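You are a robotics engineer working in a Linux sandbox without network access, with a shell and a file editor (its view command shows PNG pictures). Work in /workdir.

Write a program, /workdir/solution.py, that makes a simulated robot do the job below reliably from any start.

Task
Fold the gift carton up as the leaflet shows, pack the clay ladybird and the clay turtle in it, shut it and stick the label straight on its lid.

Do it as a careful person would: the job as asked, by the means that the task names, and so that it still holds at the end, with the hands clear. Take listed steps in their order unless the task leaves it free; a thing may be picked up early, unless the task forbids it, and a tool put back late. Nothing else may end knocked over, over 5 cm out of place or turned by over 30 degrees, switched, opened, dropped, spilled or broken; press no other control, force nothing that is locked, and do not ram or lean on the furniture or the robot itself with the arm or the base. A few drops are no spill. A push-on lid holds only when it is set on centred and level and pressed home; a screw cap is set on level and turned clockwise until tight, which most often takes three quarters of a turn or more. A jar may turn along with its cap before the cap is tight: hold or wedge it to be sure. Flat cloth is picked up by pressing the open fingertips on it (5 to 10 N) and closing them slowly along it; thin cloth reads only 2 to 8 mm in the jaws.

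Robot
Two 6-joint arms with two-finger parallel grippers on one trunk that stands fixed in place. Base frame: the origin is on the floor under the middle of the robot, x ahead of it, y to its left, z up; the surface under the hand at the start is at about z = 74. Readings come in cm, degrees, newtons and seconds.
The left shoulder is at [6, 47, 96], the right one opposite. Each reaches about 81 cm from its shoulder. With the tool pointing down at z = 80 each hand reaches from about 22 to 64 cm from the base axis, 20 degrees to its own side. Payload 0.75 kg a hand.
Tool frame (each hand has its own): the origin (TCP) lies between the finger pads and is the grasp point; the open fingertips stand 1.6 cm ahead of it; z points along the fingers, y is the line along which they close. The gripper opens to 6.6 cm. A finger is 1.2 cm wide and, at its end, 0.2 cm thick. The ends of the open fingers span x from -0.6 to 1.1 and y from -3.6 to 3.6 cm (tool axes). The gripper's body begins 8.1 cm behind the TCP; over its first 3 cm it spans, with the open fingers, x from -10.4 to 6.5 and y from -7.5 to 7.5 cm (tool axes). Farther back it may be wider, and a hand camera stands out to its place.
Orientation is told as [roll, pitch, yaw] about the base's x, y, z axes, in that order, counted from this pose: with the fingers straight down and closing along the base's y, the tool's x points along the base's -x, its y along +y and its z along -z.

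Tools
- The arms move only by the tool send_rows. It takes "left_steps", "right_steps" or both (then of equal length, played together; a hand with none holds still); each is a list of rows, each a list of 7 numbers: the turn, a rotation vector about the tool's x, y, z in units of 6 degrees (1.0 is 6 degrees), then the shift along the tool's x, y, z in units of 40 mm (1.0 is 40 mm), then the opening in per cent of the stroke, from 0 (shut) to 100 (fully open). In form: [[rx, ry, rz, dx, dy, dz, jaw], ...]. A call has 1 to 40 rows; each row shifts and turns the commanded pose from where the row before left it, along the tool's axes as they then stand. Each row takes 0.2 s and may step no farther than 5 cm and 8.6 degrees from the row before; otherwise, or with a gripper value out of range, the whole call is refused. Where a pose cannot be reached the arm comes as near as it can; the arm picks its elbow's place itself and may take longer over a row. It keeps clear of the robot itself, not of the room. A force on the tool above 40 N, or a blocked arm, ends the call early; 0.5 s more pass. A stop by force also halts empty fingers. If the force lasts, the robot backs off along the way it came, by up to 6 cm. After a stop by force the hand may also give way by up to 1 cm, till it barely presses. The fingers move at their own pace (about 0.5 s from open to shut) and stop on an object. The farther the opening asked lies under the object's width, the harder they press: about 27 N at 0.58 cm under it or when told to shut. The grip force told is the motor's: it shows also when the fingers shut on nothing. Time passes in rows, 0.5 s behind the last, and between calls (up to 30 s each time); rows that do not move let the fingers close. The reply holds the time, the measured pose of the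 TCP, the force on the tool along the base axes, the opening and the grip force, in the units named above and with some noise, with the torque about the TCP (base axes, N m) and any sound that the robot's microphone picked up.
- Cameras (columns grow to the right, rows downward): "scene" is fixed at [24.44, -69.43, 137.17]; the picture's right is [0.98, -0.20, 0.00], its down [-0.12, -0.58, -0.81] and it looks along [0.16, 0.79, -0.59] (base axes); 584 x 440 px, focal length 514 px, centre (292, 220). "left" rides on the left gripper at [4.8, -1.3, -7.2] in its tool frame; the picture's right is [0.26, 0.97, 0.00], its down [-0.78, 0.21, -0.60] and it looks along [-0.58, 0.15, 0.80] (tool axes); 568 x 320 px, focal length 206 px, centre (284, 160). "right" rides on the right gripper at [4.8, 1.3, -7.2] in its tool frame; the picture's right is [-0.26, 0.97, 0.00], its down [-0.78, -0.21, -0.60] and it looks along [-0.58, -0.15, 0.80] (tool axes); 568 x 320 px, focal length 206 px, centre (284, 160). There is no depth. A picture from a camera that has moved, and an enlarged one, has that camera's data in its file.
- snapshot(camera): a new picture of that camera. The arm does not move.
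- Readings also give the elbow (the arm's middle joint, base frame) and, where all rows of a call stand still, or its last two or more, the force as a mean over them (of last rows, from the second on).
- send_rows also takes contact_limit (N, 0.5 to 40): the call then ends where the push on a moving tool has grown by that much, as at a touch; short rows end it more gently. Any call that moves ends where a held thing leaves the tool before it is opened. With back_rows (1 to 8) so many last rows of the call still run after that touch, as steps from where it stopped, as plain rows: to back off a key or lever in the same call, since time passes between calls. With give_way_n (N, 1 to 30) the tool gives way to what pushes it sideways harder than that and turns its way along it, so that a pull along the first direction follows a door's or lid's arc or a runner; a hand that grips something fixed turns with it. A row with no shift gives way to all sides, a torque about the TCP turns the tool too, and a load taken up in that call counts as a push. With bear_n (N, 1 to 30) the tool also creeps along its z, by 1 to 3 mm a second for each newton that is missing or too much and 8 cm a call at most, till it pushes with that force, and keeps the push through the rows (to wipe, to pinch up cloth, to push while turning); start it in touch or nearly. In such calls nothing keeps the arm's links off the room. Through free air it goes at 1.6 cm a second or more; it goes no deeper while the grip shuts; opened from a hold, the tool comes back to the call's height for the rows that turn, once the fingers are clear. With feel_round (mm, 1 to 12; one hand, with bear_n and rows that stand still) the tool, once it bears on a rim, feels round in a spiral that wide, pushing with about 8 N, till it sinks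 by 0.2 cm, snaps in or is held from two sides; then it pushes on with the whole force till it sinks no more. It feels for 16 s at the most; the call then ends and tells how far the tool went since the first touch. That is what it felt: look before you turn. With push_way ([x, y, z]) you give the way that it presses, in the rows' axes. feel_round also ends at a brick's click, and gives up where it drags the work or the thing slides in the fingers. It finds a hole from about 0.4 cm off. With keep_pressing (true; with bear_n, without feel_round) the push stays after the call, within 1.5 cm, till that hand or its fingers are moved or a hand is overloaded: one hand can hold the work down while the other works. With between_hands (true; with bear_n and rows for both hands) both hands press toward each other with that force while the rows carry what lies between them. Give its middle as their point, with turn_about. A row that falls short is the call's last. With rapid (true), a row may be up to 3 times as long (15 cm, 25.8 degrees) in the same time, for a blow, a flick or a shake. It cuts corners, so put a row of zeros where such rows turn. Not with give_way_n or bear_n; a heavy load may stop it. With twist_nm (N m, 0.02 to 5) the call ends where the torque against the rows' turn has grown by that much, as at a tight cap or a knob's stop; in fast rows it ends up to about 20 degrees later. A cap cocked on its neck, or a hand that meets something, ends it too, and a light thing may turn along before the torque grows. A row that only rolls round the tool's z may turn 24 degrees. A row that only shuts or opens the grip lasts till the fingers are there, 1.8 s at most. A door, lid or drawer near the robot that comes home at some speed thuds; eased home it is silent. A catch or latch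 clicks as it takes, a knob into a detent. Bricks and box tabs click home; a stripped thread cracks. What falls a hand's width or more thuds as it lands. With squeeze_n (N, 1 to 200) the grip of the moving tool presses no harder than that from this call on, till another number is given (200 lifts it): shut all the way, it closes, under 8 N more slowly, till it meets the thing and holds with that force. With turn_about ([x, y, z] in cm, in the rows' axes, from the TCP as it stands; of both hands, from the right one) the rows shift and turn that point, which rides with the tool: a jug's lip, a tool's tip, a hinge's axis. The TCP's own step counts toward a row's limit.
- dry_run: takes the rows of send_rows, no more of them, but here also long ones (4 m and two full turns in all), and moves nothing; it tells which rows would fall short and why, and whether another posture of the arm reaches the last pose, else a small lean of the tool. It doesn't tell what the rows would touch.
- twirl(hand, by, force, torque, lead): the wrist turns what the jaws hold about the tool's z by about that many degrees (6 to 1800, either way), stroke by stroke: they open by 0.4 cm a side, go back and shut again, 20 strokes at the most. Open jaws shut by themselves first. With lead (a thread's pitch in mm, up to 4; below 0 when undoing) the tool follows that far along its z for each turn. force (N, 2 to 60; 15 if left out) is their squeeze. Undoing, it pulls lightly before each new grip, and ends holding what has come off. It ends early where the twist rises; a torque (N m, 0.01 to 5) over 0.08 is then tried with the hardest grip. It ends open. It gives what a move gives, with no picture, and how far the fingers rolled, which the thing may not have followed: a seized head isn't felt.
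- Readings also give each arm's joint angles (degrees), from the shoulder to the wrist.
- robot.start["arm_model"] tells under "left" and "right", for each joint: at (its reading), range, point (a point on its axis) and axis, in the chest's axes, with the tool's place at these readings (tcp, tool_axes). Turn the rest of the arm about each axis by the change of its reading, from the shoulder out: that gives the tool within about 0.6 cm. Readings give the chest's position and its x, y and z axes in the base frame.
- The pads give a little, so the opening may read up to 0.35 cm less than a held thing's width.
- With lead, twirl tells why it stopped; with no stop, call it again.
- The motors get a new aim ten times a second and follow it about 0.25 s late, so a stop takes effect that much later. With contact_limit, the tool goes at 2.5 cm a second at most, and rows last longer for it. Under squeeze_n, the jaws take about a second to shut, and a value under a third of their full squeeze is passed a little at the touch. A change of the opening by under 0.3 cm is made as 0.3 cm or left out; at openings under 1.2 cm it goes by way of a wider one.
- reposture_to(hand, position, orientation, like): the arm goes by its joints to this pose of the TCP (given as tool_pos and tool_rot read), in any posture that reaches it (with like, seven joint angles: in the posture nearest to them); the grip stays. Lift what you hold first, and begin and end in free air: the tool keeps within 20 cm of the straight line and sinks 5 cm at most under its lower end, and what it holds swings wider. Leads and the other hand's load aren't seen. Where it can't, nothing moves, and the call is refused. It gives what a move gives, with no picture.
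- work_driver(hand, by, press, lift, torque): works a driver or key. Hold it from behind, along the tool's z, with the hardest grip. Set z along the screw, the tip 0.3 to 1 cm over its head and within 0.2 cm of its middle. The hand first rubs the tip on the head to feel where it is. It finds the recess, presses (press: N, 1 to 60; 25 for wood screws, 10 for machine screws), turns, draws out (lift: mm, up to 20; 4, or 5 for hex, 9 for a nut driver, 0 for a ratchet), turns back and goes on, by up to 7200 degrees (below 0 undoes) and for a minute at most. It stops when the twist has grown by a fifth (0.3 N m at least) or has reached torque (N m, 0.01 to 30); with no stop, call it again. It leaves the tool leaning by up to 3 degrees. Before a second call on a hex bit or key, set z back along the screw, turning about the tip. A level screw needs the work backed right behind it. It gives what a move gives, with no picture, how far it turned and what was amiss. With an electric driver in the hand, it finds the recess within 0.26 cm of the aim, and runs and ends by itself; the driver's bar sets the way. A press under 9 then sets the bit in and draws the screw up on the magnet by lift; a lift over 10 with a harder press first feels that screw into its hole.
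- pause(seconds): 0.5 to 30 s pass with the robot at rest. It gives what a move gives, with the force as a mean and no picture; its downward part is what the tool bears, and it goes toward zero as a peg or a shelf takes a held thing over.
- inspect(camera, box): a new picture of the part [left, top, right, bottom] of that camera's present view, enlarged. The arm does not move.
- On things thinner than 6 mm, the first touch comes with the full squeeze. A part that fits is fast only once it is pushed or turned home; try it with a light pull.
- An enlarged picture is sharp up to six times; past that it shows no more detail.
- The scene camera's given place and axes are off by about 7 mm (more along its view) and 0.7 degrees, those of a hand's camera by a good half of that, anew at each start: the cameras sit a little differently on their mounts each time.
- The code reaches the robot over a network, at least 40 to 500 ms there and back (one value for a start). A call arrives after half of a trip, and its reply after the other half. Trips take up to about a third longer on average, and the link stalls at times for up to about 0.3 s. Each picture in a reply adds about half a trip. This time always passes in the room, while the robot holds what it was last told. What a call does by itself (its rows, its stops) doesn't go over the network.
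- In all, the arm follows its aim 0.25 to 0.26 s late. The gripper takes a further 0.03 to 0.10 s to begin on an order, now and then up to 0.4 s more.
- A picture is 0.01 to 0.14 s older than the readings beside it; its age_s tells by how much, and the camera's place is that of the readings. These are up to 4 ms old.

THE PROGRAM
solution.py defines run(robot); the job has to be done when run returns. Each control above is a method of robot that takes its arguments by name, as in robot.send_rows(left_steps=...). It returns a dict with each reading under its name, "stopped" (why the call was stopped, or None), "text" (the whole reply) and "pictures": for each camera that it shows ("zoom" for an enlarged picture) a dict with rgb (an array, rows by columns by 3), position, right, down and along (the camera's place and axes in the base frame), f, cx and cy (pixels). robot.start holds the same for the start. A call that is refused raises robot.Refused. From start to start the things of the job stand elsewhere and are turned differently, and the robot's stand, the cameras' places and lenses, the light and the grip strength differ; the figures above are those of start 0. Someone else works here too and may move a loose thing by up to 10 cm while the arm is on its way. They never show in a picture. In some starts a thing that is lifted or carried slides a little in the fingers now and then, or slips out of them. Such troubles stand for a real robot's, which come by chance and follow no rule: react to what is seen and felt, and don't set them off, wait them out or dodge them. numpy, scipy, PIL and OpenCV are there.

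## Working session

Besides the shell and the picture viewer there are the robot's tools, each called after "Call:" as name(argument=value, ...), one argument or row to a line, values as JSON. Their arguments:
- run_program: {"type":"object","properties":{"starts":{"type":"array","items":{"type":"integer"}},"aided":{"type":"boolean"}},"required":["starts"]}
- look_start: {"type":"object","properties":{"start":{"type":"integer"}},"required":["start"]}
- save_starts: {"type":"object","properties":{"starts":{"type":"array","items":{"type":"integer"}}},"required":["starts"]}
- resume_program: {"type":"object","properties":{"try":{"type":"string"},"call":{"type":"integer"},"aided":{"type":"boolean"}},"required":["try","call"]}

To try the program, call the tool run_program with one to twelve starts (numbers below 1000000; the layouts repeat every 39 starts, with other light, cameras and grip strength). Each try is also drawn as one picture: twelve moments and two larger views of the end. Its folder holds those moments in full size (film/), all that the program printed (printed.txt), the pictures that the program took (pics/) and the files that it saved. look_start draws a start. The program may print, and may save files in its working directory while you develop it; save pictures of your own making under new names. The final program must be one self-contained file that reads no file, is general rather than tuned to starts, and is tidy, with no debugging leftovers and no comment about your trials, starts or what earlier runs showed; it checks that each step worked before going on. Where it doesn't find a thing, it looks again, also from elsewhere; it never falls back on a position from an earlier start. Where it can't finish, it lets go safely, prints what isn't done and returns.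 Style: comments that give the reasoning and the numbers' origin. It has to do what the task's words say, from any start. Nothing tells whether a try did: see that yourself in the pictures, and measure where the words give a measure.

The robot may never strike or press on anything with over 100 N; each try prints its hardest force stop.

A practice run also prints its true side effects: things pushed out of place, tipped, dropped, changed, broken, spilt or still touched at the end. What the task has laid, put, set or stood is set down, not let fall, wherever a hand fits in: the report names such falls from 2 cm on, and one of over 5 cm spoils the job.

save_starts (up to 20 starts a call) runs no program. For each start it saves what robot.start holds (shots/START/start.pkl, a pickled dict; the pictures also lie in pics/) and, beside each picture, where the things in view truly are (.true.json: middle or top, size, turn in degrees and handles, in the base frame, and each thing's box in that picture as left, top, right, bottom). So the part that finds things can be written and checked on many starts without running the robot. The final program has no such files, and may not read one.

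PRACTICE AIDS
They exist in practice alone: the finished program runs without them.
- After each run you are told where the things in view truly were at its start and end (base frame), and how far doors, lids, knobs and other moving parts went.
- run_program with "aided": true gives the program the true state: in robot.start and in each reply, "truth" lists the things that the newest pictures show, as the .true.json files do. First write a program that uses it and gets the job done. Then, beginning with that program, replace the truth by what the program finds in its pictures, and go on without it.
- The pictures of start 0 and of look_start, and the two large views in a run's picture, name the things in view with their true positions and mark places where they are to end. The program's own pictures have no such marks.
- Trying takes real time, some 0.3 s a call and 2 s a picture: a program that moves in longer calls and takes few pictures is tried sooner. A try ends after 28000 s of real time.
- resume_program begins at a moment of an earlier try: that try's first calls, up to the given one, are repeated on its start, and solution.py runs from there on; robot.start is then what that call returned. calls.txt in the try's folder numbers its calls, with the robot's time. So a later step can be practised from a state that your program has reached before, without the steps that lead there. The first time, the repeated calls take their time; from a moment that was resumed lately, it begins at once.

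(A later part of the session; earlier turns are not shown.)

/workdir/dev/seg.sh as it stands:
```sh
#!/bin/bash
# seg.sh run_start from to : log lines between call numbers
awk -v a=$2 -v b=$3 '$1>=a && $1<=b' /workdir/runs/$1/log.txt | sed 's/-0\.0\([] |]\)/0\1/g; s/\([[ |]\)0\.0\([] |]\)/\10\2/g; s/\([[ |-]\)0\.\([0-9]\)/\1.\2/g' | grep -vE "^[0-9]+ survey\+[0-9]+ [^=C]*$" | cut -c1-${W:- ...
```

```bash
cd /workdir; for s in 0 9 18 22 29; do echo "--- $s"; awk '/STEP fold_side left/,/STEP pack ladybird/' runs/062_start$s/log.txt | grep -E "roll_side|latch_side|press_rim|raise_flap" | cut -c1-170; done
```

```text
--- 0
194 raise_flap+4 l[-2.4 7.1 11.5|-0.2 0.1 -0.2|g3.99] low=84 lwt=6
195 raise_flap+5 l[-2.4 18.6 13.3|-0.1 -0.1 -0.1|g3.99] liw=1 lwt=1
197 roll_side+11 l[-1.0 20.5 10.1|-0.2 0.1 -0.2|g0.00] 
199 roll_side+12 l[-0.7 6.2 6.0|-0.1 -0.1 0.2|g6.35] lbe=96 liw=10 low=91 lwt=78 C[36.6 4.3 75.0 -1.0 1.0]
200 roll_side+16 l[-0.2 7.9 2.0|0.3 0.1 0.8|g1.44] lbe=89 lfe=89 liw=95 lwt=76 riw=97 C[36.6 4.2 74.7 -2.0 0.0]
201 roll_side+17 l[-0.2 7.9 2.0|0.3 0.1 0.8|g1.37] liw=98 lwt=74
202 latch_side+3 l[-0.2 8.0 2.0|0.3 0.1 0.5|g1.03] liw=107 lwt=70
203 latch_side+4 l[-0.2 8.1 1.9|0.3 0.2 0.4|g0.91] liw=100 lwt=80
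204 latch_side+5 l[-0.1 8.1 0.9|0.1 0.2 0.3|g0.99] 
205 latch_side+6 l[-0.3 8.0 0.7|-0.0 0.1 0.1|g1.98] liw=98 rwt=85
206 latch_side+7 l[-2.3 8.4 8.4|-0.2 0.2 -0.0|g4.03] riw=95 C[36.6 4.2 74.9 -2.0 1.0]
207 press_rim+5 l[-1.6 7.6 8.5|-0.1 -0.2 0.0|g0.00] 
208 press_rim+5 l[-1.6 7.8 8.4|-0.1 0.0 -0.1|g0.00] 
209 press_rim+6 l[-1.6 7.8 8.9|-0.1 0.0 -0.1|g0.00] liw=84 lwt=95 riw=93 rwt=88
--- 9
199 raise_flap+4 l[-2.2 7.2 11.6|0.0 0.2 -0.1|g4.00] liw=5 low=83 lwt=6
200 raise_flap+5 l[-2.5 18.9 13.3|-0.1 0.2 -0.1|g4.00] liw=1 lwt=1
202 roll_side+11 l[-0.7 20.6 10.2|0.1 0.2 -0.0|g0.00] 
204 roll_side+12 l[-0.8 6.2 5.9|-0.1 -0.1 0.1|g6.31] lbe=95 liw=10 low=90 lwt=81 riw=97 C[34.9 8.4 74.9 -2.0 1.0]
205 roll_side+16 l[-0.3 7.7 1.9|0.3 -0.1 0.7|g1.72] lbe=89 lfe=89 liw=89 C[35.0 8.3 74.7 -3.0 0.0]
206 roll_side+17 l[-0.3 8.0 1.9|0.3 0.2 0.6|g0.88] liw=109 lwt=72
207 latch_side+3 l[-0.3 8.1 1.9|0.2 0.1 0.3|g0.84] liw=105 lwt=75
208 latch_side+4 l[-0.3 8.1 1.8|0.2 0.1 0.2|g0.92] liw=100 lwt=80
209 latch_side+5 l[-0.1 8.1 0.7|0.1 0.2 0.1|g0.95] rwt=84
210 latch_side+6 l[-0.2 8.0 0.7|0.1 0.0 0.0|g1.96] liw=98 C[35.0 8.3 74.9 -3.0 1.0]
211 latch_side+7 l[-2.3 8.3 8.3|-0.2 0.1 -0.1|g3.96] riw=95 rwt=86
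212 press_rim+5 l[-1.7 7.8 8.5|-0.2 -0.0 -0.0|g0.00] 
213 press_rim+5 l[-1.5 7.7 8.5|0.0 -0.1 0.0|g0.00] 
214 press_rim+6 l[-1.5 7.9 8.9|-0.0 0.1 -0.1|g0.00] liw=84 lwt=95 riw=93 rwt=88
--- 18
171 raise_flap+4 l[-2.2 7.3 11.3|0.0 0.3 -0.3|g3.96] liw=13 low=79 lwt=10
172 raise_flap+5 l[-2.3 18.8 13.2|0.0 0.1 -0.2|g3.96] liw=10 lwt=7 C[35.2 1.7 75.0 -1.0 2.0]
173 roll_side+11 l[-0.8 20.5 10.0|-0.0 0.1 -0.2|g0.00] 
175 roll_side+12 l[-0.7 6.4 6.0|-0.0 -0.0 0.2|g6.30] liw=25 low=90 lwt=64 C[35.3 1.8 74.8 -1.0 0.0]
179 roll_side+16 l[-0.6 7.6 1.8|-0.1 -0.2 0.5|g1.33] lbe=89 lfe=89 liw=102 lwt=72
180 roll_side+17 l[-0.6 7.8 1.8|-0.1 0.0 0.5|g0.86] liw=110
181 latch_side+3 l[-0.6 7.8 1.7|-0.1 -0.1 0.2|g0.83] liw=106 lwt=74
182 latch_side+4 l[-0.6 7.8 1.7|-0.1 -0.1 0.2|g0.94] liw=104 lwt=76
183 latch_side+5 l[-0.3 7.8 0.8|-0.1 -0.1 0.2|g0.94] liw=101 lwt=80
184 latch_side+6 l[-0.2 7.9 0.7|0.1 -0.0 0.1|g2.05] rwt=82
185 latch_side+7 l[-2.3 8.3 8.5|-0.3 0.1 0.1|g4.03] 
186 press_rim+5 l[-1.6 7.7 8.8|-0.1 -0.1 0.3|g0.00] riw=98
187 press_rim+5 l[-1.6 7.8 8.4|-0.1 -0.0 -0.1|g0.00] 
188 press_rim+6 l[-1.6 7.9 8.9|-0.1 0.1 -0.1|g0.00] liw=84 lwt=95
--- 22
187 raise_flap+4 l[-2.4 7.2 11.5|-0.2 0.2 -0.1|g3.89] riw=88
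188 raise_flap+5 l[-2.7 18.7 13.2|-0.3 -0.0 -0.2|g3.89] liw=1 lwt=1
190 roll_side+11 l[-0.9 20.5 10.0|-0.1 0.1 -0.2|g0.00] 
192 roll_side+12 l[-0.6 6.3 5.9|0.1 -0.1 0.1|g6.31] lbe=95 liw=11 low=90 lwt=80 C[35.1 14.7 74.9 0.0 1.0]
193 roll_side+16 l[-0.1 7.8 1.8|0.4 0.0 0.6|g1.72] lbe=89 lfe=89 liw=89 C[35.1 14.7 74.7 0.0 0.0]
194 roll_side+17 l[-0.1 8.0 1.8|0.4 0.2 0.6|g1.21] liw=104 lwt=71
195 latch_side+3 l[-0.1 8.2 1.8|0.3 0.3 0.3|g0.83] liw=108 lwt=73
196 latch_side+4 l[-0.2 8.2 1.8|0.3 0.3 0.3|g0.94] liw=105 lwt=75
197 latch_side+5 l[0.0 8.2 0.9|0.3 0.3 0.3|g0.95] liw=99 lwt=82
198 latch_side+6 l[-0.1 8.1 0.8|0.2 0.2 0.2|g1.96] rwt=93 C[35.1 14.7 74.9 0.0 1.0]
199 latch_side+7 l[-2.3 8.4 8.4|-0.2 0.2 -0.0|g3.94] riw=87
200 press_rim+5 l[-1.5 7.8 8.6|-0.0 -0.0 0.1|g0.00] 
201 press_rim+6 l[-1.5 8.0 9.0|-0.0 0.2 0.0|g0.00] liw=85 lwt=94 rwt=95
--- 29
171 raise_flap+4 l[-2.3 7.1 11.7|-0.1 0.1 0.0|g4.10] liw=5 low=84 lwt=6
172 raise_flap+5 l[-2.5 18.6 13.5|-0.1 -0.1 0.1|g4.10] liw=1 lwt=1
173 roll_side+11 l[-0.8 20.3 10.4|-0.0 -0.1 0.1|g0.00] 
175 roll_side+12 l[-0.6 6.4 5.9|0.0 0.0 0.1|g6.30] lbe=94 liw=11 low=90 lwt=78 C[35.7 1.1 74.8 1.0 1.0]
176 roll_side+16 l[-0.2 7.7 2.1|0.3 -0.1 0.9|g1.52] lbe=89 lfe=89 liw=94 lwt=76
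177 roll_side+17 l[-0.2 7.9 2.1|0.3 0.1 0.9|g0.88] liw=108 lwt=72
178 latch_side+3 l[-0.2 8.0 2.1|0.2 0.0 0.6|g0.84] liw=104 lwt=76
179 latch_side+4 l[-0.2 8.0 1.8|0.2 0.0 0.3|g0.96] liw=100 lwt=81
180 latch_side+5 l[-0.1 8.0 0.9|0.2 0.0 0.3|g0.96] 
181 latch_side+6 l[-0.1 8.1 0.5|0.1 0.1 -0.1|g2.04] liw=98 riw=97
182 latch_side+7 l[-2.2 8.5 8.2|-0.2 0.3 -0.3|g3.98] 
183 press_rim+5 l[-1.6 7.7 8.6|-0.1 -0.1 0.1|g0.00] rwt=84
184 press_rim+5 l[-1.6 8.0 8.4|-0.1 0.2 -0.1|g0.00] 
185 press_rim+5 l[-1.5 7.9 8.4|-0.0 0.1 -0.1|g0.00] 
186 press_rim+6 l[-1.4 8.0 8.9|0.1 0.2 -0.1|g0.00] liw=84 lwt=95 riw=95
```

```bash
cd /workdir; dev/seg.sh 062_start4 44 165 | cut -c1-190
```

```text
44 clear_the_way+12 l[16.8 27.1 10.5|.1 .1 0|g6.59] 
44 == STEP clear_the_way turtle t=92 21:21:13
44 == STEP fold_walls t=92 21:21:13
48 >> fit .1s 33.7 15.5 -.4 moved 0 -.1 -.2 err .12 .09 .57 mis .007 front -3/0 back 0/-0
49 pry_up_back_wall+15 r[15.7 -39.8 33.9|-.1 -.1 -.4|g6.59] 
51 pry_up_back_wall+15 r[8.1 -12.2 10.9|-.2 -.1 -.1|g6.59] l[1.6 .9 5.1|.1 -.1 .1|g0.00] 
53 pry_up_back_wall+18 r[8.3 -11.9 4.6|0 .1 0|g6.59] l[1.5 1.0 1.5|0 0 .0|g0.00] 
54 pry_up_back_wall+19 l[1.4 1.2 .2|-.1 .2 -.2|g0.00] 
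55 get_under_ear+9 r[8.2 -11.0 3.0|-.1 .1 -.1|g6.59] l[1.4 1.2 .2|-.1 .2 -.2|g0.00] 
56 get_under_ear+16 r[8.0 -10.8 3.9|-.3 .1 -.2|g6.59] rbe=10
57 get_under_ear+16 r[7.9 -9.9 6.1|-.4 .6 .7|g6.59] rbe=40
58 get_under_ear+16 r[7.9 -9.8 6.0|-.4 .1 .3|g6.55] 
59 get_under_ear+21 r[8.3 -11.6 4.2|0 .1 .2|g6.59] l[1.4 1.2 .2|-.1 .2 -.2|g0.00] rbe=18
60 get_under_ear+9 r[6.0 -9.3 3.2|-2.3 1.7 .2|g6.59] l[1.3 1.2 .2|-.1 .2 -.2|g0.00] 
61 pry_up_back_wall+21 r[9.8 -5.6 3.0|-.5 .3 -.1|g6.59] l[1.3 1.2 .2|-.2 .2 -.2|g0.00] bw=12 rbe=32
62 pry_up_back_wall+24 r[9.1 -5.7 3.2|-.5 .1 -1.5|g6.59] l[1.3 1.2 .2|-.2 .2 -.2|g0.00] bw=14 rbe=29
63 pry_up_back_wall+24 r[3.6 -6.6 5.1|-.5 -.1 -.4|g6.59] l[1.3 1.2 .2|-.2 .2 -.2|g0.00] bw=65 lid=-2 rbe=19
64 pry_up_back_wall+25 r[6.6 -6.6 3.3|-.3 -.5 -.7|g0.42] bw=60 lid=-24 rbe=7 rlw=18 C[33.4 15.4 74.7 -1.0 0]
65 pry_up_back_wall+28 l[-.8 7.0 10.0|-.3 0 0|g0.00] bw=56 rlw=21 C[33.7 15.8 74.9 -3.0 1.0]
66 overfold_walls+9 l[1.4 18.9 24.7|-.2 -.1 -.3|g6.59] fw=2
67 overfold_walls+16 r[11.9 -13.5 15.6|.1 -.1 -.2|g0.23] bw=28 lid=-27 rbe=5 C[39.8 10.9 88.8 -20.0 3.0]
68 overfold_walls+19 l[15.6 9.4 33.8|.2 .2 0|g6.59] 
70 overfold_walls+19 l[-3.8 11.7 14.8|.2 .2 0|g6.59] bw=22 low=-2 C[39.8 10.8 88.4 -20.0 4.0]
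71 overfold_walls+20 l[-1.8 4.0 13.8|0 .1 -.4|g6.59] 
72 overfold_walls+21 l[-1.7 3.9 13.7|0 .1 -.4|g0.27] fw=5 C[39.8 10.8 88.6 -20.0 3.0]
73 !! stopped in row 19 (left hand): the held thing left the tool; the commanded pose is now the measured one
75 ## Upset both_to+6 stopped in row 19 (left hand): the held thing left the tool; the commanded pose is now the measured one
75 both_to+6 l[3.1 1.8 15.8|0 0 0|g0.00] r[12.6 -12.4 14.5|0 0 0|g0.25] bw=26 fw=-0 lid=-25 rbe=3 rlw=14 C[39.6 10.7 85.7 -11.0 11.0]
76 let_go+9 l[7.4 9.4 29.1|-.1 0 -.1|g0.00] 
77 let_go+5 r[7.0 -6.7 4.7|.1 -.1 .2|g0.23] bw=55 fw=2 lid=-22 rbe=5 C[34.1 15.5 75.5 -3.0 5.0]
78 let_go+9 r[11.9 -15.0 17.4|.2 -.2 0|g6.59] bw=28 lid=-10 rbe=9 rlw=10 C[32.5 16.1 76.5 -7.0 21.0]
79 survey+4 l[14.6 2.9 41.2|.1 0 -.1|g6.59] r[14.1 -32.9 42.0|.1 0 .1|g6.59] low=0
84 >> fit .1s 32.3 16.3 -6.8 moved -1.5 .8 -6.4 err -.24 .16 .19 mis .055 front 34/1 back 2/28
85 pry_up_back_wall+15 r[20.7 -37.7 34.1|-.2 -.2 .3|g6.59] 
87 pry_up_back_wall+15 r[8.3 -12.2 11.1|0 -.2 .1|g6.59] l[1.5 1.0 5.0|0 0 0|g0.00] 
89 pry_up_back_wall+18 r[8.5 -12.0 4.4|.2 0 -.1|g6.59] l[1.5 .9 1.3|0 -.1 -.2|g0.00]  C[32.1 16.1 75.2 -7.0 6.0]
90 pry_up_back_wall+18 r[8.4 -12.0 4.6|.1 0 .1|g6.59] l[1.4 1.2 1.3|-.1 .2 -.2|g0.00]  C[32.1 16.1 74.8 -7.0 0]
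91 pry_up_back_wall+18 l[1.5 1.0 1.6|0 .0 .1|g0.00] 
92 pry_up_back_wall+19 l[1.3 1.1 .2|-.2 .2 -.2|g0.00] 
93 get_under_ear+9 r[6.2 -9.8 3.1|-1.9 1.4 .1|g6.59] l[1.3 1.1 .2|-.2 .2 -.2|g0.00] 
94 pry_up_back_wall+21 r[9.0 -5.0 3.3|-1.2 1.0 .2|g6.59] l[1.3 1.1 .2|-.2 .2 -.2|g0.00] bw=30 rbe=38
95 pry_up_back_wall+24 r[8.7 -5.3 4.7|-.8 .6 0|g6.59] l[1.3 1.1 .2|-.2 .2 -.2|g0.00] bw=43 rbe=36
96 pry_up_back_wall+24 r[3.3 -6.4 5.2|-.8 .2 -.2|g6.59] l[1.3 1.2 .2|-.2 .2 -.2|g0.00] bw=71 lid=-14 rbe=18
97 pry_up_back_wall+25 r[6.8 -6.3 3.3|-.1 -.2 -.6|g0.76] bw=58 lid=-22 rbe=10 rlw=16 C[31.9 16.1 74.7 -8.0 0]
98 pry_up_back_wall+28 l[-1.2 6.4 10.2|0 -.3 .2|g0.00] bw=52 lid=-17 C[32.0 16.3 75.0 -9.0 2.0]
99 overfold_walls+9 l[.8 18.3 24.9|-.2 -.2 -.1|g6.59] 
100 overfold_walls+16 r[14.8 -12.7 15.7|0 -.1 -.1|g0.80] bw=32 rbe=1 rlw=12 C[39.4 10.5 89.8 -20.0 17.0]
101 overfold_walls+19 l[16.4 11.2 33.9|.3 .2 -.2|g6.59] 
103 overfold_walls+19 l[-1.5 10.4 19.0|.4 .3 0|g6.59] 
104 overfold_walls+20 l[.2 2.9 16.1|-.1 0 -.3|g6.59] 
105 overfold_walls+21 l[.6 2.9 16.2|.3 -.1 -.1|g0.44] fw=19 lfe=4 lid=-22 rbe=-2 rlw=9 C[39.3 10.3 89.1 -20.0 14.0]
106 both_to+6 l[5.8 .9 14.0|-.4 -.4 -.1|g0.49] r[15.7 -10.9 14.2|-.2 -.1 -.6|g0.80] bw=42 fw=127 lfe=-0 lid=-20 rbe=-5 rlw=5 C[38.8 9.9 86.3 -7.0 17.0]
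109 both_to+6 l[7.3 5.0 18.6|-.6 -.5 -.4|g0.29] r[12.3 -6.5 11.9|.1 0 .4|g0.65] bw=135 fw=76 rbe=1 rlw=18 row=-2 C[40.5 14.6 86.1 -5.0 47.0]
111 both_to+6 l[-3.1 4.1 4.5|-.3 -.1 -.2|g0.27] r[9.4 -6.4 4.4|-.5 .4 0|g0.53] bw=76 fw=82 lid=-26 C[35.0 14.8 75.0 -2.0 1.0]
112 let_go+9 l[-7.0 14.5 18.5|0 .1 -.3|g6.59] fw=76 C[35.4 14.9 75.0 -4.0 1.0]
113 let_go+9 r[8.1 -14.2 18.4|.2 0 0|g6.59] lid=-13 rlw=8 C[35.4 15.0 74.7 -5.0 0]
114 survey+4 l[13.1 4.1 41.5|.1 0 -.3|g6.59] r[12.1 -31.9 41.8|.1 .1 -.1|g6.59] bw=72
119 >> fit .1s 35.5 15.3 -4.4 moved 0 .8 -4.4 err .11 .32 .60 mis .021 front 77/76 back 68/72
119 == STEP fold_ears left t=332 21:26:08
119 >> fit .1s 35.5 15.5 -4.4 moved 0 .1 0 err .11 .45 .60 mis .021 front 77/76 back 68/72
120 press_floor+7 r[-.3 -1.3 9.3|.1 0 0|g0.00] row=0
121 press_floor+8 r[0 1.2 .3|0 -.3 -.1|g0.00] 
123 fold_ear+14 l[14.3 12.4 35.9|0 .1 .3|g0.00] 
125 fold_ear+14 l[-7.8 13.7 9.4|-.2 0 0|g0.00] 
126 fold_ear+15 l[-7.6 12.8 4.3|0 .2 -.2|g0.00] 
127 fold_ear+15 l[-7.5 12.7 4.6|.1 0 0|g0.00] 
128 fold_ear+16 l[-4.9 8.2 3.2|.4 0 .1|g5.49] fw=78 lfe=87
129 fold_ear+17 l[-4.8 5.7 2.5|.3 .1 .1|g1.27] fw=84 lfe=157
130 crease_flat+2 l[-4.9 5.6 2.4|.2 0 .1|g0.49] fw=88 lfe=172
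132 fold_ear+20 l[-3.8 7.0 2.5|-.2 -.3 0|g3.15] fw=86 lfe=109
133 fold_ear+21 l[-4.9 11.4 8.6|0 -.1 .1|g4.88] fw=77 lfe=101
134 fold_ear+14 l[8.1 13.6 9.1|.2 -.1 .2|g0.00] 
135 fold_ear+15 l[7.9 12.6 4.3|.1 0 .2|g0.00] 
136 fold_ear+16 l[5.8 8.7 3.1|.1 .5 -.3|g5.45] bw=85 lbe=73
137 fold_ear+17 l[5.1 5.8 2.1|-.3 .2 -.1|g0.91] bw=83 lbe=170 llw=3 lid=-10 C[35.3 14.8 74.7 -4.0 0]
138 crease_flat+2 l[5.0 5.7 2.1|-.4 .1 -.1|g0.51] bw=85 lbe=172
140 fold_ear+20 l[4.0 7.4 2.6|.1 .1 .2|g3.42] bw=78 lbe=101 llw=1
141 fold_ear+21 l[5.4 11.4 8.7|0 0 -.1|g4.92] 
142 let_go+9 r[.4 -10.1 12.5|.1 -.2 .1|g0.00] 
143 let_go+9 l[4.9 19.4 22.9|-.2 -.1 -.1|g6.59] 
143 == STEP fold_ears right t=407 21:27:56
148 >> fit .2s 35.5 15.2 -4.5 moved 0 -.3 -.1 err .06 .25 .48 mis .019 front 78/77 back 74/77
149 press_floor+7 l[-.5 .5 10.1|0 .3 .1|g0.02] 
150 !! stopped in row 12 (left hand): the force on the tool passed its limit at 56 N (the readings are from after the stop); the commanded pose is now the measured one
152 ## Upset press_floor+8 stopped in row 12 (left hand): the force on the tool passed its limit at 56 N (the readings are from after the stop); the commanded pose is now the measured one
152 press_floor+8 l[-.1 -1.1 .6|0 .1 0|g0.02] bw=77 lfe=98
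153 let_go+9 l[-1.9 7.0 14.7|.1 -.2 .1|g0.02] 
156 >> fit .1s 35.4 15.1 -4.5 moved 0 -.1 0 err .03 .19 .48 mis .020 front 78/76 back 74/77
157 press_floor+7 l[-.5 .1 9.8|0 -.1 -.2|g0.00] 
158 press_floor+8 l[-.1 -1.2 .7|-.1 .2 .3|g0.00] fw=73 lfe=96
160 !! stopped in row 14 (left hand): the force on the tool passed its limit at 43 N (the readings are from after the stop); the commanded pose is now the measured one
162 ## Upset fold_ear+14 stopped in row 14 (left hand): the force on the tool passed its limit at 43 N (the readings are from after the stop); the commanded pose is now the measured one
162 fold_ear+14 r[17.1 -38.5 34.3|0 0 0|g0.00] 
163 let_go+9 l[-1.9 7.1 14.7|.1 -.1 .1|g0.00] 
```

```bash
cd /workdir; dev/seg.sh 062_start27 29 50 | cut -c1-170; echo; dev/seg.sh 062_start9 217 238 | cut -c1-170; echo;  dev/seg.sh 062_start22 204 216 | cut -c1-170
```

```text
29 >> turtle 33.2 36.0 74.7 True true 33.6 38.1 75.5 -106.0
30 view_of+9 l[5.2 24.3 14.5|0 .1 0|g6.61] 
31 >> turtle 33.6 38.2 74.0 True true 33.6 38.1 75.5 -106.0
31 == STEP clear_the_way ladybird t=60 21:20:54
32 view_of+9 l[19.5 22.7 14.5|-.1 -.1 0|g6.61] 
33 >> ladybird 47.7 34.5 108.0 True true 48.0 34.4 75.5 -73.0
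34 pick_up+5 l[18.8 21.8 7.3|-.1 0 -.1|g6.61] 
35 >> ladybird 47.8 34.4 108.8 True true 48.0 34.4 75.5 -73.0
36 pick_up+10 l[18.9 21.9 3.3|0 .2 -.1|g6.61] 
37 pick_up+11 l[18.8 21.9 .3|-.1 .1 -.1|g6.61] 
38 pick_up+12 l[18.6 21.8 .2|-.2 .1 -.2|g0.00] 
38 ## Upset pick_up+13 the jaws missed the ladybird
39 let_go+9 l[18.4 27.1 15.3|0 .1 0|g0.00] 
40 view_of+9 l[19.6 22.9 14.5|0 .0 0|g6.61] 
41 >> ladybird 49.7 40.9 96.5 True true 49.9 41.0 75.5 -83.0
42 pick_up+5 l[20.7 28.1 7.4|-.1 -.1 0|g6.61] 
43 >> ladybird 49.7 41.0 96.6 True true 49.9 41.0 75.5 -83.0
44 pick_up+10 l[20.7 28.4 3.3|-.1 0 -.1|g6.61] 
45 pick_up+11 l[20.6 28.4 .3|-.1 0 -.1|g6.61] 
46 pick_up+12 l[20.6 28.4 .2|-.2 .1 -.2|g3.75] 
47 pick_up+15 l[20.8 28.4 3.4|0 .1 0|g3.75] 
48 clear_the_way+9 l[21.5 28.9 3.4|0 .1 -.1|g3.75] 
49 set_down+2 l[21.4 28.8 .4|-.1 0 -.1|g3.75] 
50 set_down+5 l[21.4 28.9 .3|-.1 0 -.2|g4.65] 

219 >> fit .1s 35.0 8.8 -.8 moved -.2 .1 .3 err .33 .38 .23 mis .022 lo 92/90 li 90/84
219 == STEP pack ladybird t=617 21:33:00
219 >> fit .1s 35.0 8.9 -.8 moved 0 .1 -.1 err .33 .48 .15 mis .023 lid -3/-3
220 view_of+9 l[15.8 28.2 14.5|0 0 .1|g6.60] 
221 >> ladybird 50.5 35.8 66.4 True true 50.7 35.4 75.5 63.0
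222 pick_up+5 l[15.1 27.1 7.3|0 -.1 -.1|g6.60] 
223 >> ladybird 50.5 35.7 65.1 True true 50.7 35.4 75.5 63.0
224 pick_up+10 l[15.0 27.0 3.3|-.1 0 -.1|g6.60] 
225 pick_up+11 l[15.0 27.0 .3|-.1 0 -.1|g6.60] 
226 pick_up+12 l[15.0 27.0 .2|-.1 0 -.2|g0.04] 
226 ## Upset pick_up+13 the jaws missed the ladybird
227 let_go+9 l[14.4 29.9 15.3|-.1 .1 -.1|g0.04] 
230 >> fit .1s 35.1 8.8 -.8 moved 0 -.1 0 err .36 .42 .15 mis .022 lid -3/-3
231 view_of+9 l[15.8 28.6 14.5|.1 .3 .1|g6.60] 
232 >> ladybird None False true 41.2 34.1 75.5 37.0
233 >> ladybird 39.8 32.7 -137.0 True true 41.2 34.1 75.5 37.0
234 view_of+9 l[5.2 25.1 14.4|0 0 0|g6.60] 
235 >> ladybird 40.9 34.5 -137.1 True true 41.2 34.1 75.5 37.0
236 pick_up+5 l[5.5 25.7 7.4|.1 0 0|g6.60] 
237 >> ladybird 40.9 34.4 -141.2 True true 41.2 34.1 75.5 37.0
238 pick_up+10 l[5.5 25.7 3.4|0 .0 0|g6.60] 

206 >> fit .1s 35.6 14.2 -.3 moved -.1 .1 -.4 err .56 -.37 -1.35 mis .017 lo 92/90 li 90/85
206 == STEP pack ladybird t=530 21:31:04
206 >> fit .1s 35.6 14.2 -.3 moved 0 .0 0 err .56 -.37 -1.35 mis .017 lid -3/-3
207 view_of+9 l[15.4 28.6 14.4|.1 .1 0|g6.60] 
208 >> ladybird 50.7 41.5 59.4 True true 49.6 41.9 75.5 -121.0
209 pick_up+5 l[14.8 27.4 7.2|-.1 0 -.2|g6.60] 
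210 >> ladybird None False true 42.2 40.2 75.5 -101.0
210 ## Upset pick_up+8 the ladybird was moved
211 let_go+9 l[14.0 30.2 22.2|-.2 0 -.1|g6.60] 
214 >> fit .1s 35.7 14.3 -.1 moved .1 0 .2 err .71 -.34 -1.10 mis .022 lid -2/-3
215 view_of+9 l[15.4 28.4 14.5|0 -.1 .1|g6.60] 
216 >> ladybird None False true 42.2 40.2 75.5 -101.0
```

```bash
cd /workdir; for s in 0 3 9 18 22 27 29; do echo "--- $s"; grep -E "pry_up_back_wall\+2[458]|overfold_walls\+(16|21)|both_to" runs/062_start$s/log.txt | sed -e 's/\b0\././g; s/-\.0\b/0/g' | cut -c1-190 | tail -8; done; ls runs/062_start4/film | head -20
```

```text
--- 0
71 pry_up_back_wall+24 r[3.7 -6.8 5.1|-.4 -.3 -.4|g6.61] l[1.3 1.4 .2|-.2 .4 -.2|g0.00] bw=62 rbe=14
72 pry_up_back_wall+25 r[6.9 -6.6 3.7|-.1 -.5 -.2|g0.23] bw=57 rbe=7
73 pry_up_back_wall+28 l[-.3 7.0 10.0|.1 0 0|g0.00] bw=59 C[28.5 2.1 74.8 .0 .0]
75 overfold_walls+16 r[17.0 -7.5 15.3|0 -.3 -.5|g0.19] bw=28 rbe=5 C[39.7 3.2 87.9 -19.0 1.0]
80 overfold_walls+21 l[3.7 10.5 14.0|-.1 .2 -.2|g0.27] fw=4 C[39.8 3.2 88.2 -19.0 2.0]
81 both_to+6 l[10.2 8.1 14.1|.1 .3 .1|g0.27] r[18.2 -5.6 13.9|-.2 -.1 -.9|g0.19] bw=41 fw=138 lfe=-2 C[39.4 3.4 85.7 -6.0 4.0]
84 both_to+6 l[11.8 7.9 18.3|-.7 .2 -.8|g0.27] r[15.7 -5.2 11.5|.6 -.4 .1|g0.23] bw=135 fw=78 llw=-2 lid=-5 rbe=2 row=-5 C[41.2 3.3 85.3 -2.0 44.0]
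86 both_to+6 l[1.8 7.9 4.9|.2 .2 .2|g0.27] r[13.2 -5.0 4.3|.3 -.2 -.1|g0.19] bw=77 fw=83 lid=-2 rbe=6 row=0 C[36.0 3.4 74.7 .0 .0]
--- 3
56 pry_up_back_wall+24 r[3.5 -6.6 5.1|-.7 -.1 -.4|g6.59] l[1.4 1.2 .4|-.1 .2 0|g0.00] bw=66 rbe=22 C[33.3 .2 74.7 .0 .0]
57 pry_up_back_wall+25 r[6.7 -6.6 3.7|-.2 -.5 -.2|g0.22] bw=57 lid=-2 rbe=7 C[33.1 .3 74.7 -2.0 .0]
58 pry_up_back_wall+28 l[-.5 6.9 9.9|.0 -.1 -.1|g0.00] 
60 overfold_walls+16 r[11.9 -7.1 15.5|.0 -.1 -.3|g0.18] bw=28 C[39.1 2.0 88.5 -18.0 2.0]
65 overfold_walls+21 l[-1.6 10.4 14.2|.1 .1 .1|g0.26] bw=27 fw=5 C[39.2 2.0 88.5 -18.0 .0]
66 both_to+6 l[4.9 7.9 14.3|.1 .0 .3|g0.30] r[13.3 -5.7 14.0|.1 -.4 -.8|g0.22] bw=41 fw=137 lbe=-3 lfe=-2 rbe=5 C[39.3 1.8 86.0 -6.0 4.0]
69 both_to+6 l[6.5 7.6 18.6|-.6 -.2 -.5|g0.26] r[10.6 -4.9 11.8|.7 -.4 .3|g0.22] bw=135 fw=78 llw=-2 lid=-6 rbe=3 row=-4 C[41.0 2.0 85.7 -2.0 44.0]
71 both_to+6 l[-3.7 7.8 4.8|.0 .1 .0|g0.26] r[7.8 -4.6 4.5|.0 .0 .2|g0.18] bw=77 fw=83 rbe=7 row=1 C[35.4 2.1 74.8 .0 1.0]
--- 9
76 pry_up_back_wall+24 r[3.6 -6.6 5.2|-.5 -.1 -.2|g6.60] l[1.4 1.3 .3|-.1 .3 -.1|g0.00] bw=66 rbe=20
77 pry_up_back_wall+25 r[6.8 -6.4 4.0|-.1 -.3 .0|g0.20] bw=60 lid=-3 rbe=7 C[27.8 6.0 74.7 -1.0 .0]
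78 pry_up_back_wall+28 l[-.5 7.1 10.0|-.1 .0 0|g0.00] 
80 overfold_walls+16 r[17.0 -7.5 15.4|-.1 -.2 -.5|g0.18] bw=29 C[38.8 7.4 88.3 -19.0 3.0]
85 overfold_walls+21 l[3.9 10.4 14.0|0 .1 -.1|g0.24] bw=26 fw=6 C[38.8 7.4 88.3 -19.0 1.0]
86 both_to+6 l[10.2 7.7 14.2|-.1 0 .2|g0.26] r[18.4 -5.9 14.2|.0 -.3 -.6|g0.20] bw=42 fw=138 lfe=-2 rbe=5 C[38.8 7.2 86.0 -6.0 4.0]
89 both_to+6 l[12.1 7.6 18.4|-.6 .0 -.6|g0.24] r[15.8 -5.1 11.9|.5 -.2 .5|g0.20] bw=136 fw=77 llw=-2 lid=-6 rbe=1 row=-5 C[40.8 7.4 85.7 -3.0 45.0]
91 both_to+6 l[1.8 7.9 4.7|.0 .2 0|g0.24] r[12.9 -4.9 4.5|0 -.1 .2|g0.18] bw=78 fw=82 lid=-4 rbe=5 row=0 C[35.3 7.5 74.8 -1.0 .0]
--- 18
52 pry_up_back_wall+24 r[3.7 -6.7 5.3|-.4 -.2 -.1|g6.59] l[1.4 1.4 .4|-.1 .4 0|g0.00] bw=65 rbe=14
53 pry_up_back_wall+25 r[6.9 -6.6 3.8|-.1 -.5 -.1|g0.18] bw=60 rbe=7 C[38.8 -.2 74.7 .0 .0]
54 pry_up_back_wall+28 l[-.4 6.9 9.9|.2 -.1 -.1|g0.00] 
56 overfold_walls+16 r[6.6 -7.3 15.5|.0 -.3 -.4|g0.18] bw=29 C[39.2 1.4 88.4 -18.0 3.0]
61 overfold_walls+21 l[-7.3 10.0 14.1|-.2 -.2 0|g0.25] bw=26 fw=7 C[39.3 1.4 88.3 -18.0 .0]
62 both_to+6 l[-.6 7.5 14.6|-.1 -.3 .6|g0.25] r[7.7 -5.7 14.0|-.1 -.4 -.8|g0.18] bw=42 fw=137 lbe=-14 lfe=-2 rbe=5 C[39.0 1.2 86.1 -5.0 5.0]
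65 both_to+6 l[1.0 7.3 18.7|-.7 -.4 -.3|g0.25] r[5.2 -5.1 11.8|.6 -.4 .3|g0.22] bw=136 fw=76 llw=-2 lid=-5 rbe=2 row=-5 C[40.9 1.4 85.7 -1.0 45.0]
67 both_to+6 l[-9.4 7.6 4.9|-.3 -.1 .2|g0.25] r[2.1 -4.8 4.3|-.2 -.1 0|g0.18] bw=78 fw=82 lid=-1 rbe=4 row=1 C[35.2 1.6 74.8 1.0 .0]
--- 22
63 pry_up_back_wall+24 r[3.7 -6.9 5.0|-.4 -.4 -.4|g6.60] l[1.4 1.2 .2|-.1 .2 -.2|g0.00] bw=65 lid=-2 rbe=21
64 pry_up_back_wall+25 r[7.0 -6.7 3.8|.1 -.6 -.2|g0.20] bw=58 rbe=8
65 pry_up_back_wall+28 l[-.6 7.0 10.0|-.1 .0 .0|g0.00]  C[28.9 13.2 74.8 .0 .0]
67 overfold_walls+16 r[16.2 -10.9 15.3|.2 -.3 -.5|g0.19] bw=28 C[38.9 11.3 88.3 -19.0 2.0]
72 overfold_walls+21 l[2.5 6.7 13.9|.1 .1 -.2|g0.26] bw=26 fw=6 C[38.9 11.3 88.3 -19.0 1.0]
73 both_to+6 l[8.6 4.0 14.2|-.3 -.2 .2|g0.26] r[17.0 -9.2 13.8|-.3 -.2 -1.0|g0.19] bw=42 fw=138 lbe=-15 lfe=-2 rbe=5 C[38.2 11.1 85.9 -5.0 6.0]
76 both_to+6 l[10.5 6.8 18.3|-.8 -.3 -.7|g0.24] r[14.6 -5.5 11.9|.6 -.2 .5|g0.20] bw=134 fw=79 llw=-2 lid=-7 row=-5 C[40.4 14.2 85.5 -1.0 43.0]
78 both_to+6 l[.1 7.0 4.8|-.3 0 .1|g0.24] r[11.5 -5.3 4.6|-.3 .0 .2|g0.19] bw=76 fw=83 low=1 lid=-4 row=-0 C[34.7 14.3 74.8 .0 1.0]
--- 27
85 pry_up_back_wall+24 r[3.6 -6.6 5.2|-.5 -.1 -.3|g6.61] l[1.3 1.2 .2|-.2 .2 -.2|g0.00] bw=64 rbe=24
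86 pry_up_back_wall+25 r[7.1 -6.6 3.7|.2 -.5 -.2|g0.31] bw=55 rbe=10 C[28.8 13.1 74.7 -1.0 .0]
87 pry_up_back_wall+28 l[-.6 6.7 9.9|0 -.3 -.1|g0.00] bw=58
89 overfold_walls+16 r[16.9 -10.9 15.2|0 -.2 -.6|g0.20] bw=28 rbe=7 C[39.5 11.1 87.8 -18.0 1.0]
94 overfold_walls+21 l[3.3 6.5 13.9|0 0 -.3|g0.28] bw=28 fw=4 C[39.6 11.0 88.1 -18.0 2.0]
95 both_to+6 l[9.8 4.0 14.1|0 -.1 .1|g0.31] r[18.2 -9.3 14.0|.0 -.3 -.8|g0.22] bw=42 fw=136 lbe=-12 rbe=5 C[39.5 10.8 85.9 -5.0 6.0]
98 both_to+6 l[11.6 6.9 18.6|-.5 -.2 -.5|g0.25] r[15.5 -5.6 11.8|.6 -.3 .4|g0.25] bw=135 fw=76 lid=-5 rbe=3 row=-5 C[41.4 14.2 85.7 -2.0 46.0]
100 both_to+6 l[1.3 6.9 4.9|.1 -.1 .2|g0.28] r[12.7 -5.4 4.4|0 -.1 .1|g0.22] bw=77 fw=83 rbe=8 row=1 C[35.9 14.1 74.7 1.0 .0]
--- 29
52 pry_up_back_wall+24 r[3.5 -6.7 5.2|-.6 -.2 -.2|g6.60] l[1.2 1.4 .3|-.3 .4 -.1|g0.00] bw=64 rbe=20
53 pry_up_back_wall+25 r[6.9 -6.6 3.7|0 -.5 -.3|g0.34] bw=55 rbe=8 C[33.7 -1.7 74.7 -1.0 .0]
54 pry_up_back_wall+28 l[-.5 6.9 10.1|0 -.1 .1|g0.00] 
56 overfold_walls+16 r[11.6 -6.8 15.6|0 -.1 -.2|g0.24] bw=28 rbe=7 C[39.5 .4 88.4 -18.0 1.0]
61 overfold_walls+21 l[-1.7 10.8 13.9|0 .1 -.3|g0.26] fw=7
62 both_to+6 l[4.7 8.0 14.3|0 -.2 .3|g0.28] r[13.0 -5.5 14.1|.1 -.5 -.6|g0.26] bw=43 fw=136 lbe=-13 rbe=5 C[39.5 .0 86.1 -5.0 6.0]
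65 both_to+6 l[6.2 8.0 18.3|-.8 -.2 -.7|g0.24] r[10.5 -4.8 11.8|.7 -.5 .3|g0.36] bw=133 fw=77 rlw=2 row=-5 C[41.0 .2 85.6 -1.0 46.0]
67 both_to+6 l[-3.9 8.3 4.6|-.1 .1 -.1|g0.24] r[7.6 -4.3 4.4|.1 0 .0|g0.24] bw=77 fw=82 lid=-3 rbe=8 row=-0 C[35.8 .5 74.8 1.0 .0]
00_0s.png
01_36s.png
02_70s.png
03_100s.png
04_127s.png
05_163s.png
06_219s.png
07_282s.png
08_359s.png
09_450s.png
10_585s.png
11_714s.png
```

```bash
cd /workdir/src; cat d.sh; sed -n 1,92p dry.py | cut -c1-220; T=pry ./d.sh 4 2>&1 | head -30 | cut -c1-200
```

```text
python3 dry.py "$@" 2>&1 | grep -v "^[a-z_]*:[0-9]* \([lr].[a-z0-9]*/stand -\?0[^;]*;* *\)*$"
# offline run of the whole job with perfect arms: reach + clearance. usage: dry.py starts...
import sys; sys.path.insert(0,'/workdir/src')
import env,geo,traceback
from geo import *
LAY=pickle.load(open('/workdir/dev/lay.pkl','rb')); ST={}; QS={}; OUT={}
def hull(V): return ConvexHull(V).equations
PARTS={}
def hparts(h,gap):
    k=(h,round(gap*2))
    if k not in PARTS: PARTS[k]={n:(cloud(V-TIP,.8),hull(V-TIP)) for n,V in parts(h,k[1]/2).items()}
    return PARTS[k]
FORE=cloud(box((-2.5,2.5),(-3,3),(0,30)),1.5),hull(box((-2.5,2.5),(-3,3),(0,30)))
def dist(e,P): return (P@e[:,:3].T+e[:,3]).max(1).min()
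def chk(qs,gaps,free):
    B=ST['B']; out={}; W={}
    for h in HANDS:
        a=B.hands.arms[h]; q=qs[h]; p=a.pose_at(q,gaps[h]); W[h]={n:(c@p.R.T+p.p,e,p.R,p.p) for n,(c,e) in hparts(h,gaps[h]).items()}
        up=rot_z(q[0])@rot_y(q[1]); fo=up@rot_y(q[2]); el=a.shoulder+up@UPPER_ARM; W[h]['fore']=(FORE[0]@fo.T+el,FORE[1],fo,el)
    R=dict(ST['room'])
    for n,F in B.animals.items():
        if n not in B.done and n!=ST.get('held'): V=F.point(box((-2.7,2.7),(-2,2),(0,1.8))); R[n]=(cloud(V,1.5),hull(V))
    K=B.carton
    if K is not ST.get('K'): ST['K']=K; ST['pc']=np.concatenate([K.frame.point(PC[n][::2]@K.place(n)[0].T+K.place(n)[1]) for n in PANELS])
    for h in ST['moving']:
        for n,(c,e,Rm,p) in W[h].items():
            if n[:2] not in('f+','f-') or free: out[h[0]+'.'+n+'/board']=c[:,2].min()-BOARD
            for m,(mc,me) in R.items():
                d=dist(me,c)
                if d<8: out[h[0]+'.'+n+'/'+m]=min(d,dist(e,(mc-p)@Rm))-(2.3 if m=='stand' else 0)
            if free: out[h[0]+'.'+n+'/carton']=dist(e,(ST['pc']-p)@Rm)
    for n,(c,e,Rm,p) in W['left'].items():
        for m,(c2,e2,R2,p2) in W['right'].items():
            if np.linalg.norm(c.mean(0)-c2.mean(0))<26: out['l.%s/r.%s'%(n,m)]=min(dist(e,(c2-p)@Rm),dist(e2,(c-p2)@R2))-.5
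    return out
def play(H,ways,hold=0,**o):
    st=traceback.extract_stack(); free=st[-2].name=='turn_joints'
    w=next((f for f in st[::-1] if f.filename not in('core.py',__file__) and f.name not in('take_hold',)),st[0]); tag='%s:%d'%(w.name,w.lineno)
    if w.name in('survey','view_of','back_off'): w=next(f for f in st[::-1] if f.filename not in('core.py','bench.py',__file__)); tag+='<%s:%d'%(w.name,w.lineno)
    n=max(map(len,ways.values())); ST['moving']=list(ways); ST['t']+=.2*(n+hold)+.8; last=None
    def rec(k,v): d=OUT.setdefault(tag,{}).setdefault(k,{}); d[ST['s']]=min(v,d.get(ST['s'],99))
    for i in range(n):
        for h,way in ways.items():
            a=H.arms[h]; q,g,push=way[min(i,len(way)-1)]
            if abs(q-a.joints).max()>40: rec(h[0]+' JUMP',-abs(q-a.joints).max())
            a.joints,a.gap,a.push=q,g,push
            if not free: QS.setdefault((w.name,h[0]),[]).append(q)
            for k,m in (('q1',70-q[1]),('q2lo',q[2]-25),('q2hi',174-q[2]),('q3',165-abs(q[3])),('q4lo',q[4]+102),('q4hi',123-q[4]),('q4=0',abs(q[4])-8),('q5',182-abs(q[5]))):
                if m<0: rec(h[0]+' '+k,m)
        qs={h:H.arms[h].joints for h in HANDS}; Q=np.r_[qs['left'],qs['right']]
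        if i==n-1 or last is None or abs(Q-last).max()>5:
            last=Q
            for k,v in chk(qs,{h:H.arms[h].gap for h in HANDS},free).items():
                if v<.7: rec(k,v)
def reposture(H,h,q): pass
def jaws(H,h,g,**k): H.arms[h].gap=g; ST['t']+=1.5; return 3.7 if k.get('squeeze')==5 else .9
Hands.play=play; Hands.reposture=reposture; Hands.jaws=jaws; Arm.learn=lambda *a:None; Hands.pose=Hands.goal
Sight.placed=lambda S,k,*a:k; env.get_under_ear=lambda B:B.hands.move({"right":env.at_ear_edge(B.carton,0)})
for m in ('look','call'): setattr(Hands,m,lambda *a,**k:None)
Sight.__init__=lambda *a:None; Bench.match=lambda B,*a,**k:B.carton; Bench.glance=lambda *a:None
_sv=Bench.survey
def survey(B,*a,**k): B.sight=None,None; return _sv(B,*a,**k)
Bench.survey=survey
env.require=lambda *a:None
def find_animal(c,name):
    t=LAY[ST['s']]['clay '+name]
    return ST['B'].animals.get(name) or Frame(*t['centre'][:2],t.get('yaw',0)),True
env.find_animal=find_animal
_pu=env.pick_up
def pick_up(B,name): ST['held']=name; return _pu(B,name)
env.pick_up=pick_up
env.find_label=lambda c,plane,reach:(np.r_[plane.local(vec(ST['C'][0]+10.5,ST['C'][1]-32,82.1))[:2],0] if reach[0]>20 else np.zeros(3))
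env.calibrate=lambda H:Frame(*ST['C'],0)
_pr=env.press_rim
def press_rim(B,h): _pr(B,h); B.hands.clicks+=1
env.press_rim=press_rim
class Robot:
    class Refused(Exception): pass
for s in map(int,sys.argv[1:]):
    r=Robot(); r.start=pickle.load(open('/workdir/shots/%d/start.pkl'%s,'rb')); B=Bench(r); C=LAY[s]['gift carton']['centre'][:2]
    rm=room(C); rm['leaflet']=box((C[0]+31,C[0]+40),(C[1]-16,C[1]+16),(74,95))
    ST.update(B=B,s=s,C=C,t=0,room={m:(cloud(V,1.5),hull(V)) for m,V in rm.items()})
    QS.clear()
    for _,step,*a in env.STEPS:
        ST['held']=None; step(B,*a)
        if step.__name__=='fold_side':
            K=B.carton; B.fold({a[0]+' outer':48,a[0]+' rim':37,a[0]+' inner':70}); env.force_side(B,*a); B.carton=K; B.back_off(); B.hands.swing({h:B.lookout(h) for h in HANDS})
    for k,Q in QS.items():
        if re.search(os.environ.get('Q','^$'),k[0]): print(s,*k,' '.join('%d..%d'%v for v in zip(np.min(Q,0)[1:],np.max(Q,0)[1:])))
for tag,d in OUT.items():
  if re.search(os.environ.get('T','.'),tag):
    print(tag,'; '.join('%s %.1f@%d'%(k,min(v.values()),min(v,key=v.get))+('x%d'%len(v) if len(v)>1 else '') for k,v in d.items())[:300])
print('t',ST['t'])
t 879.9000000000004
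```

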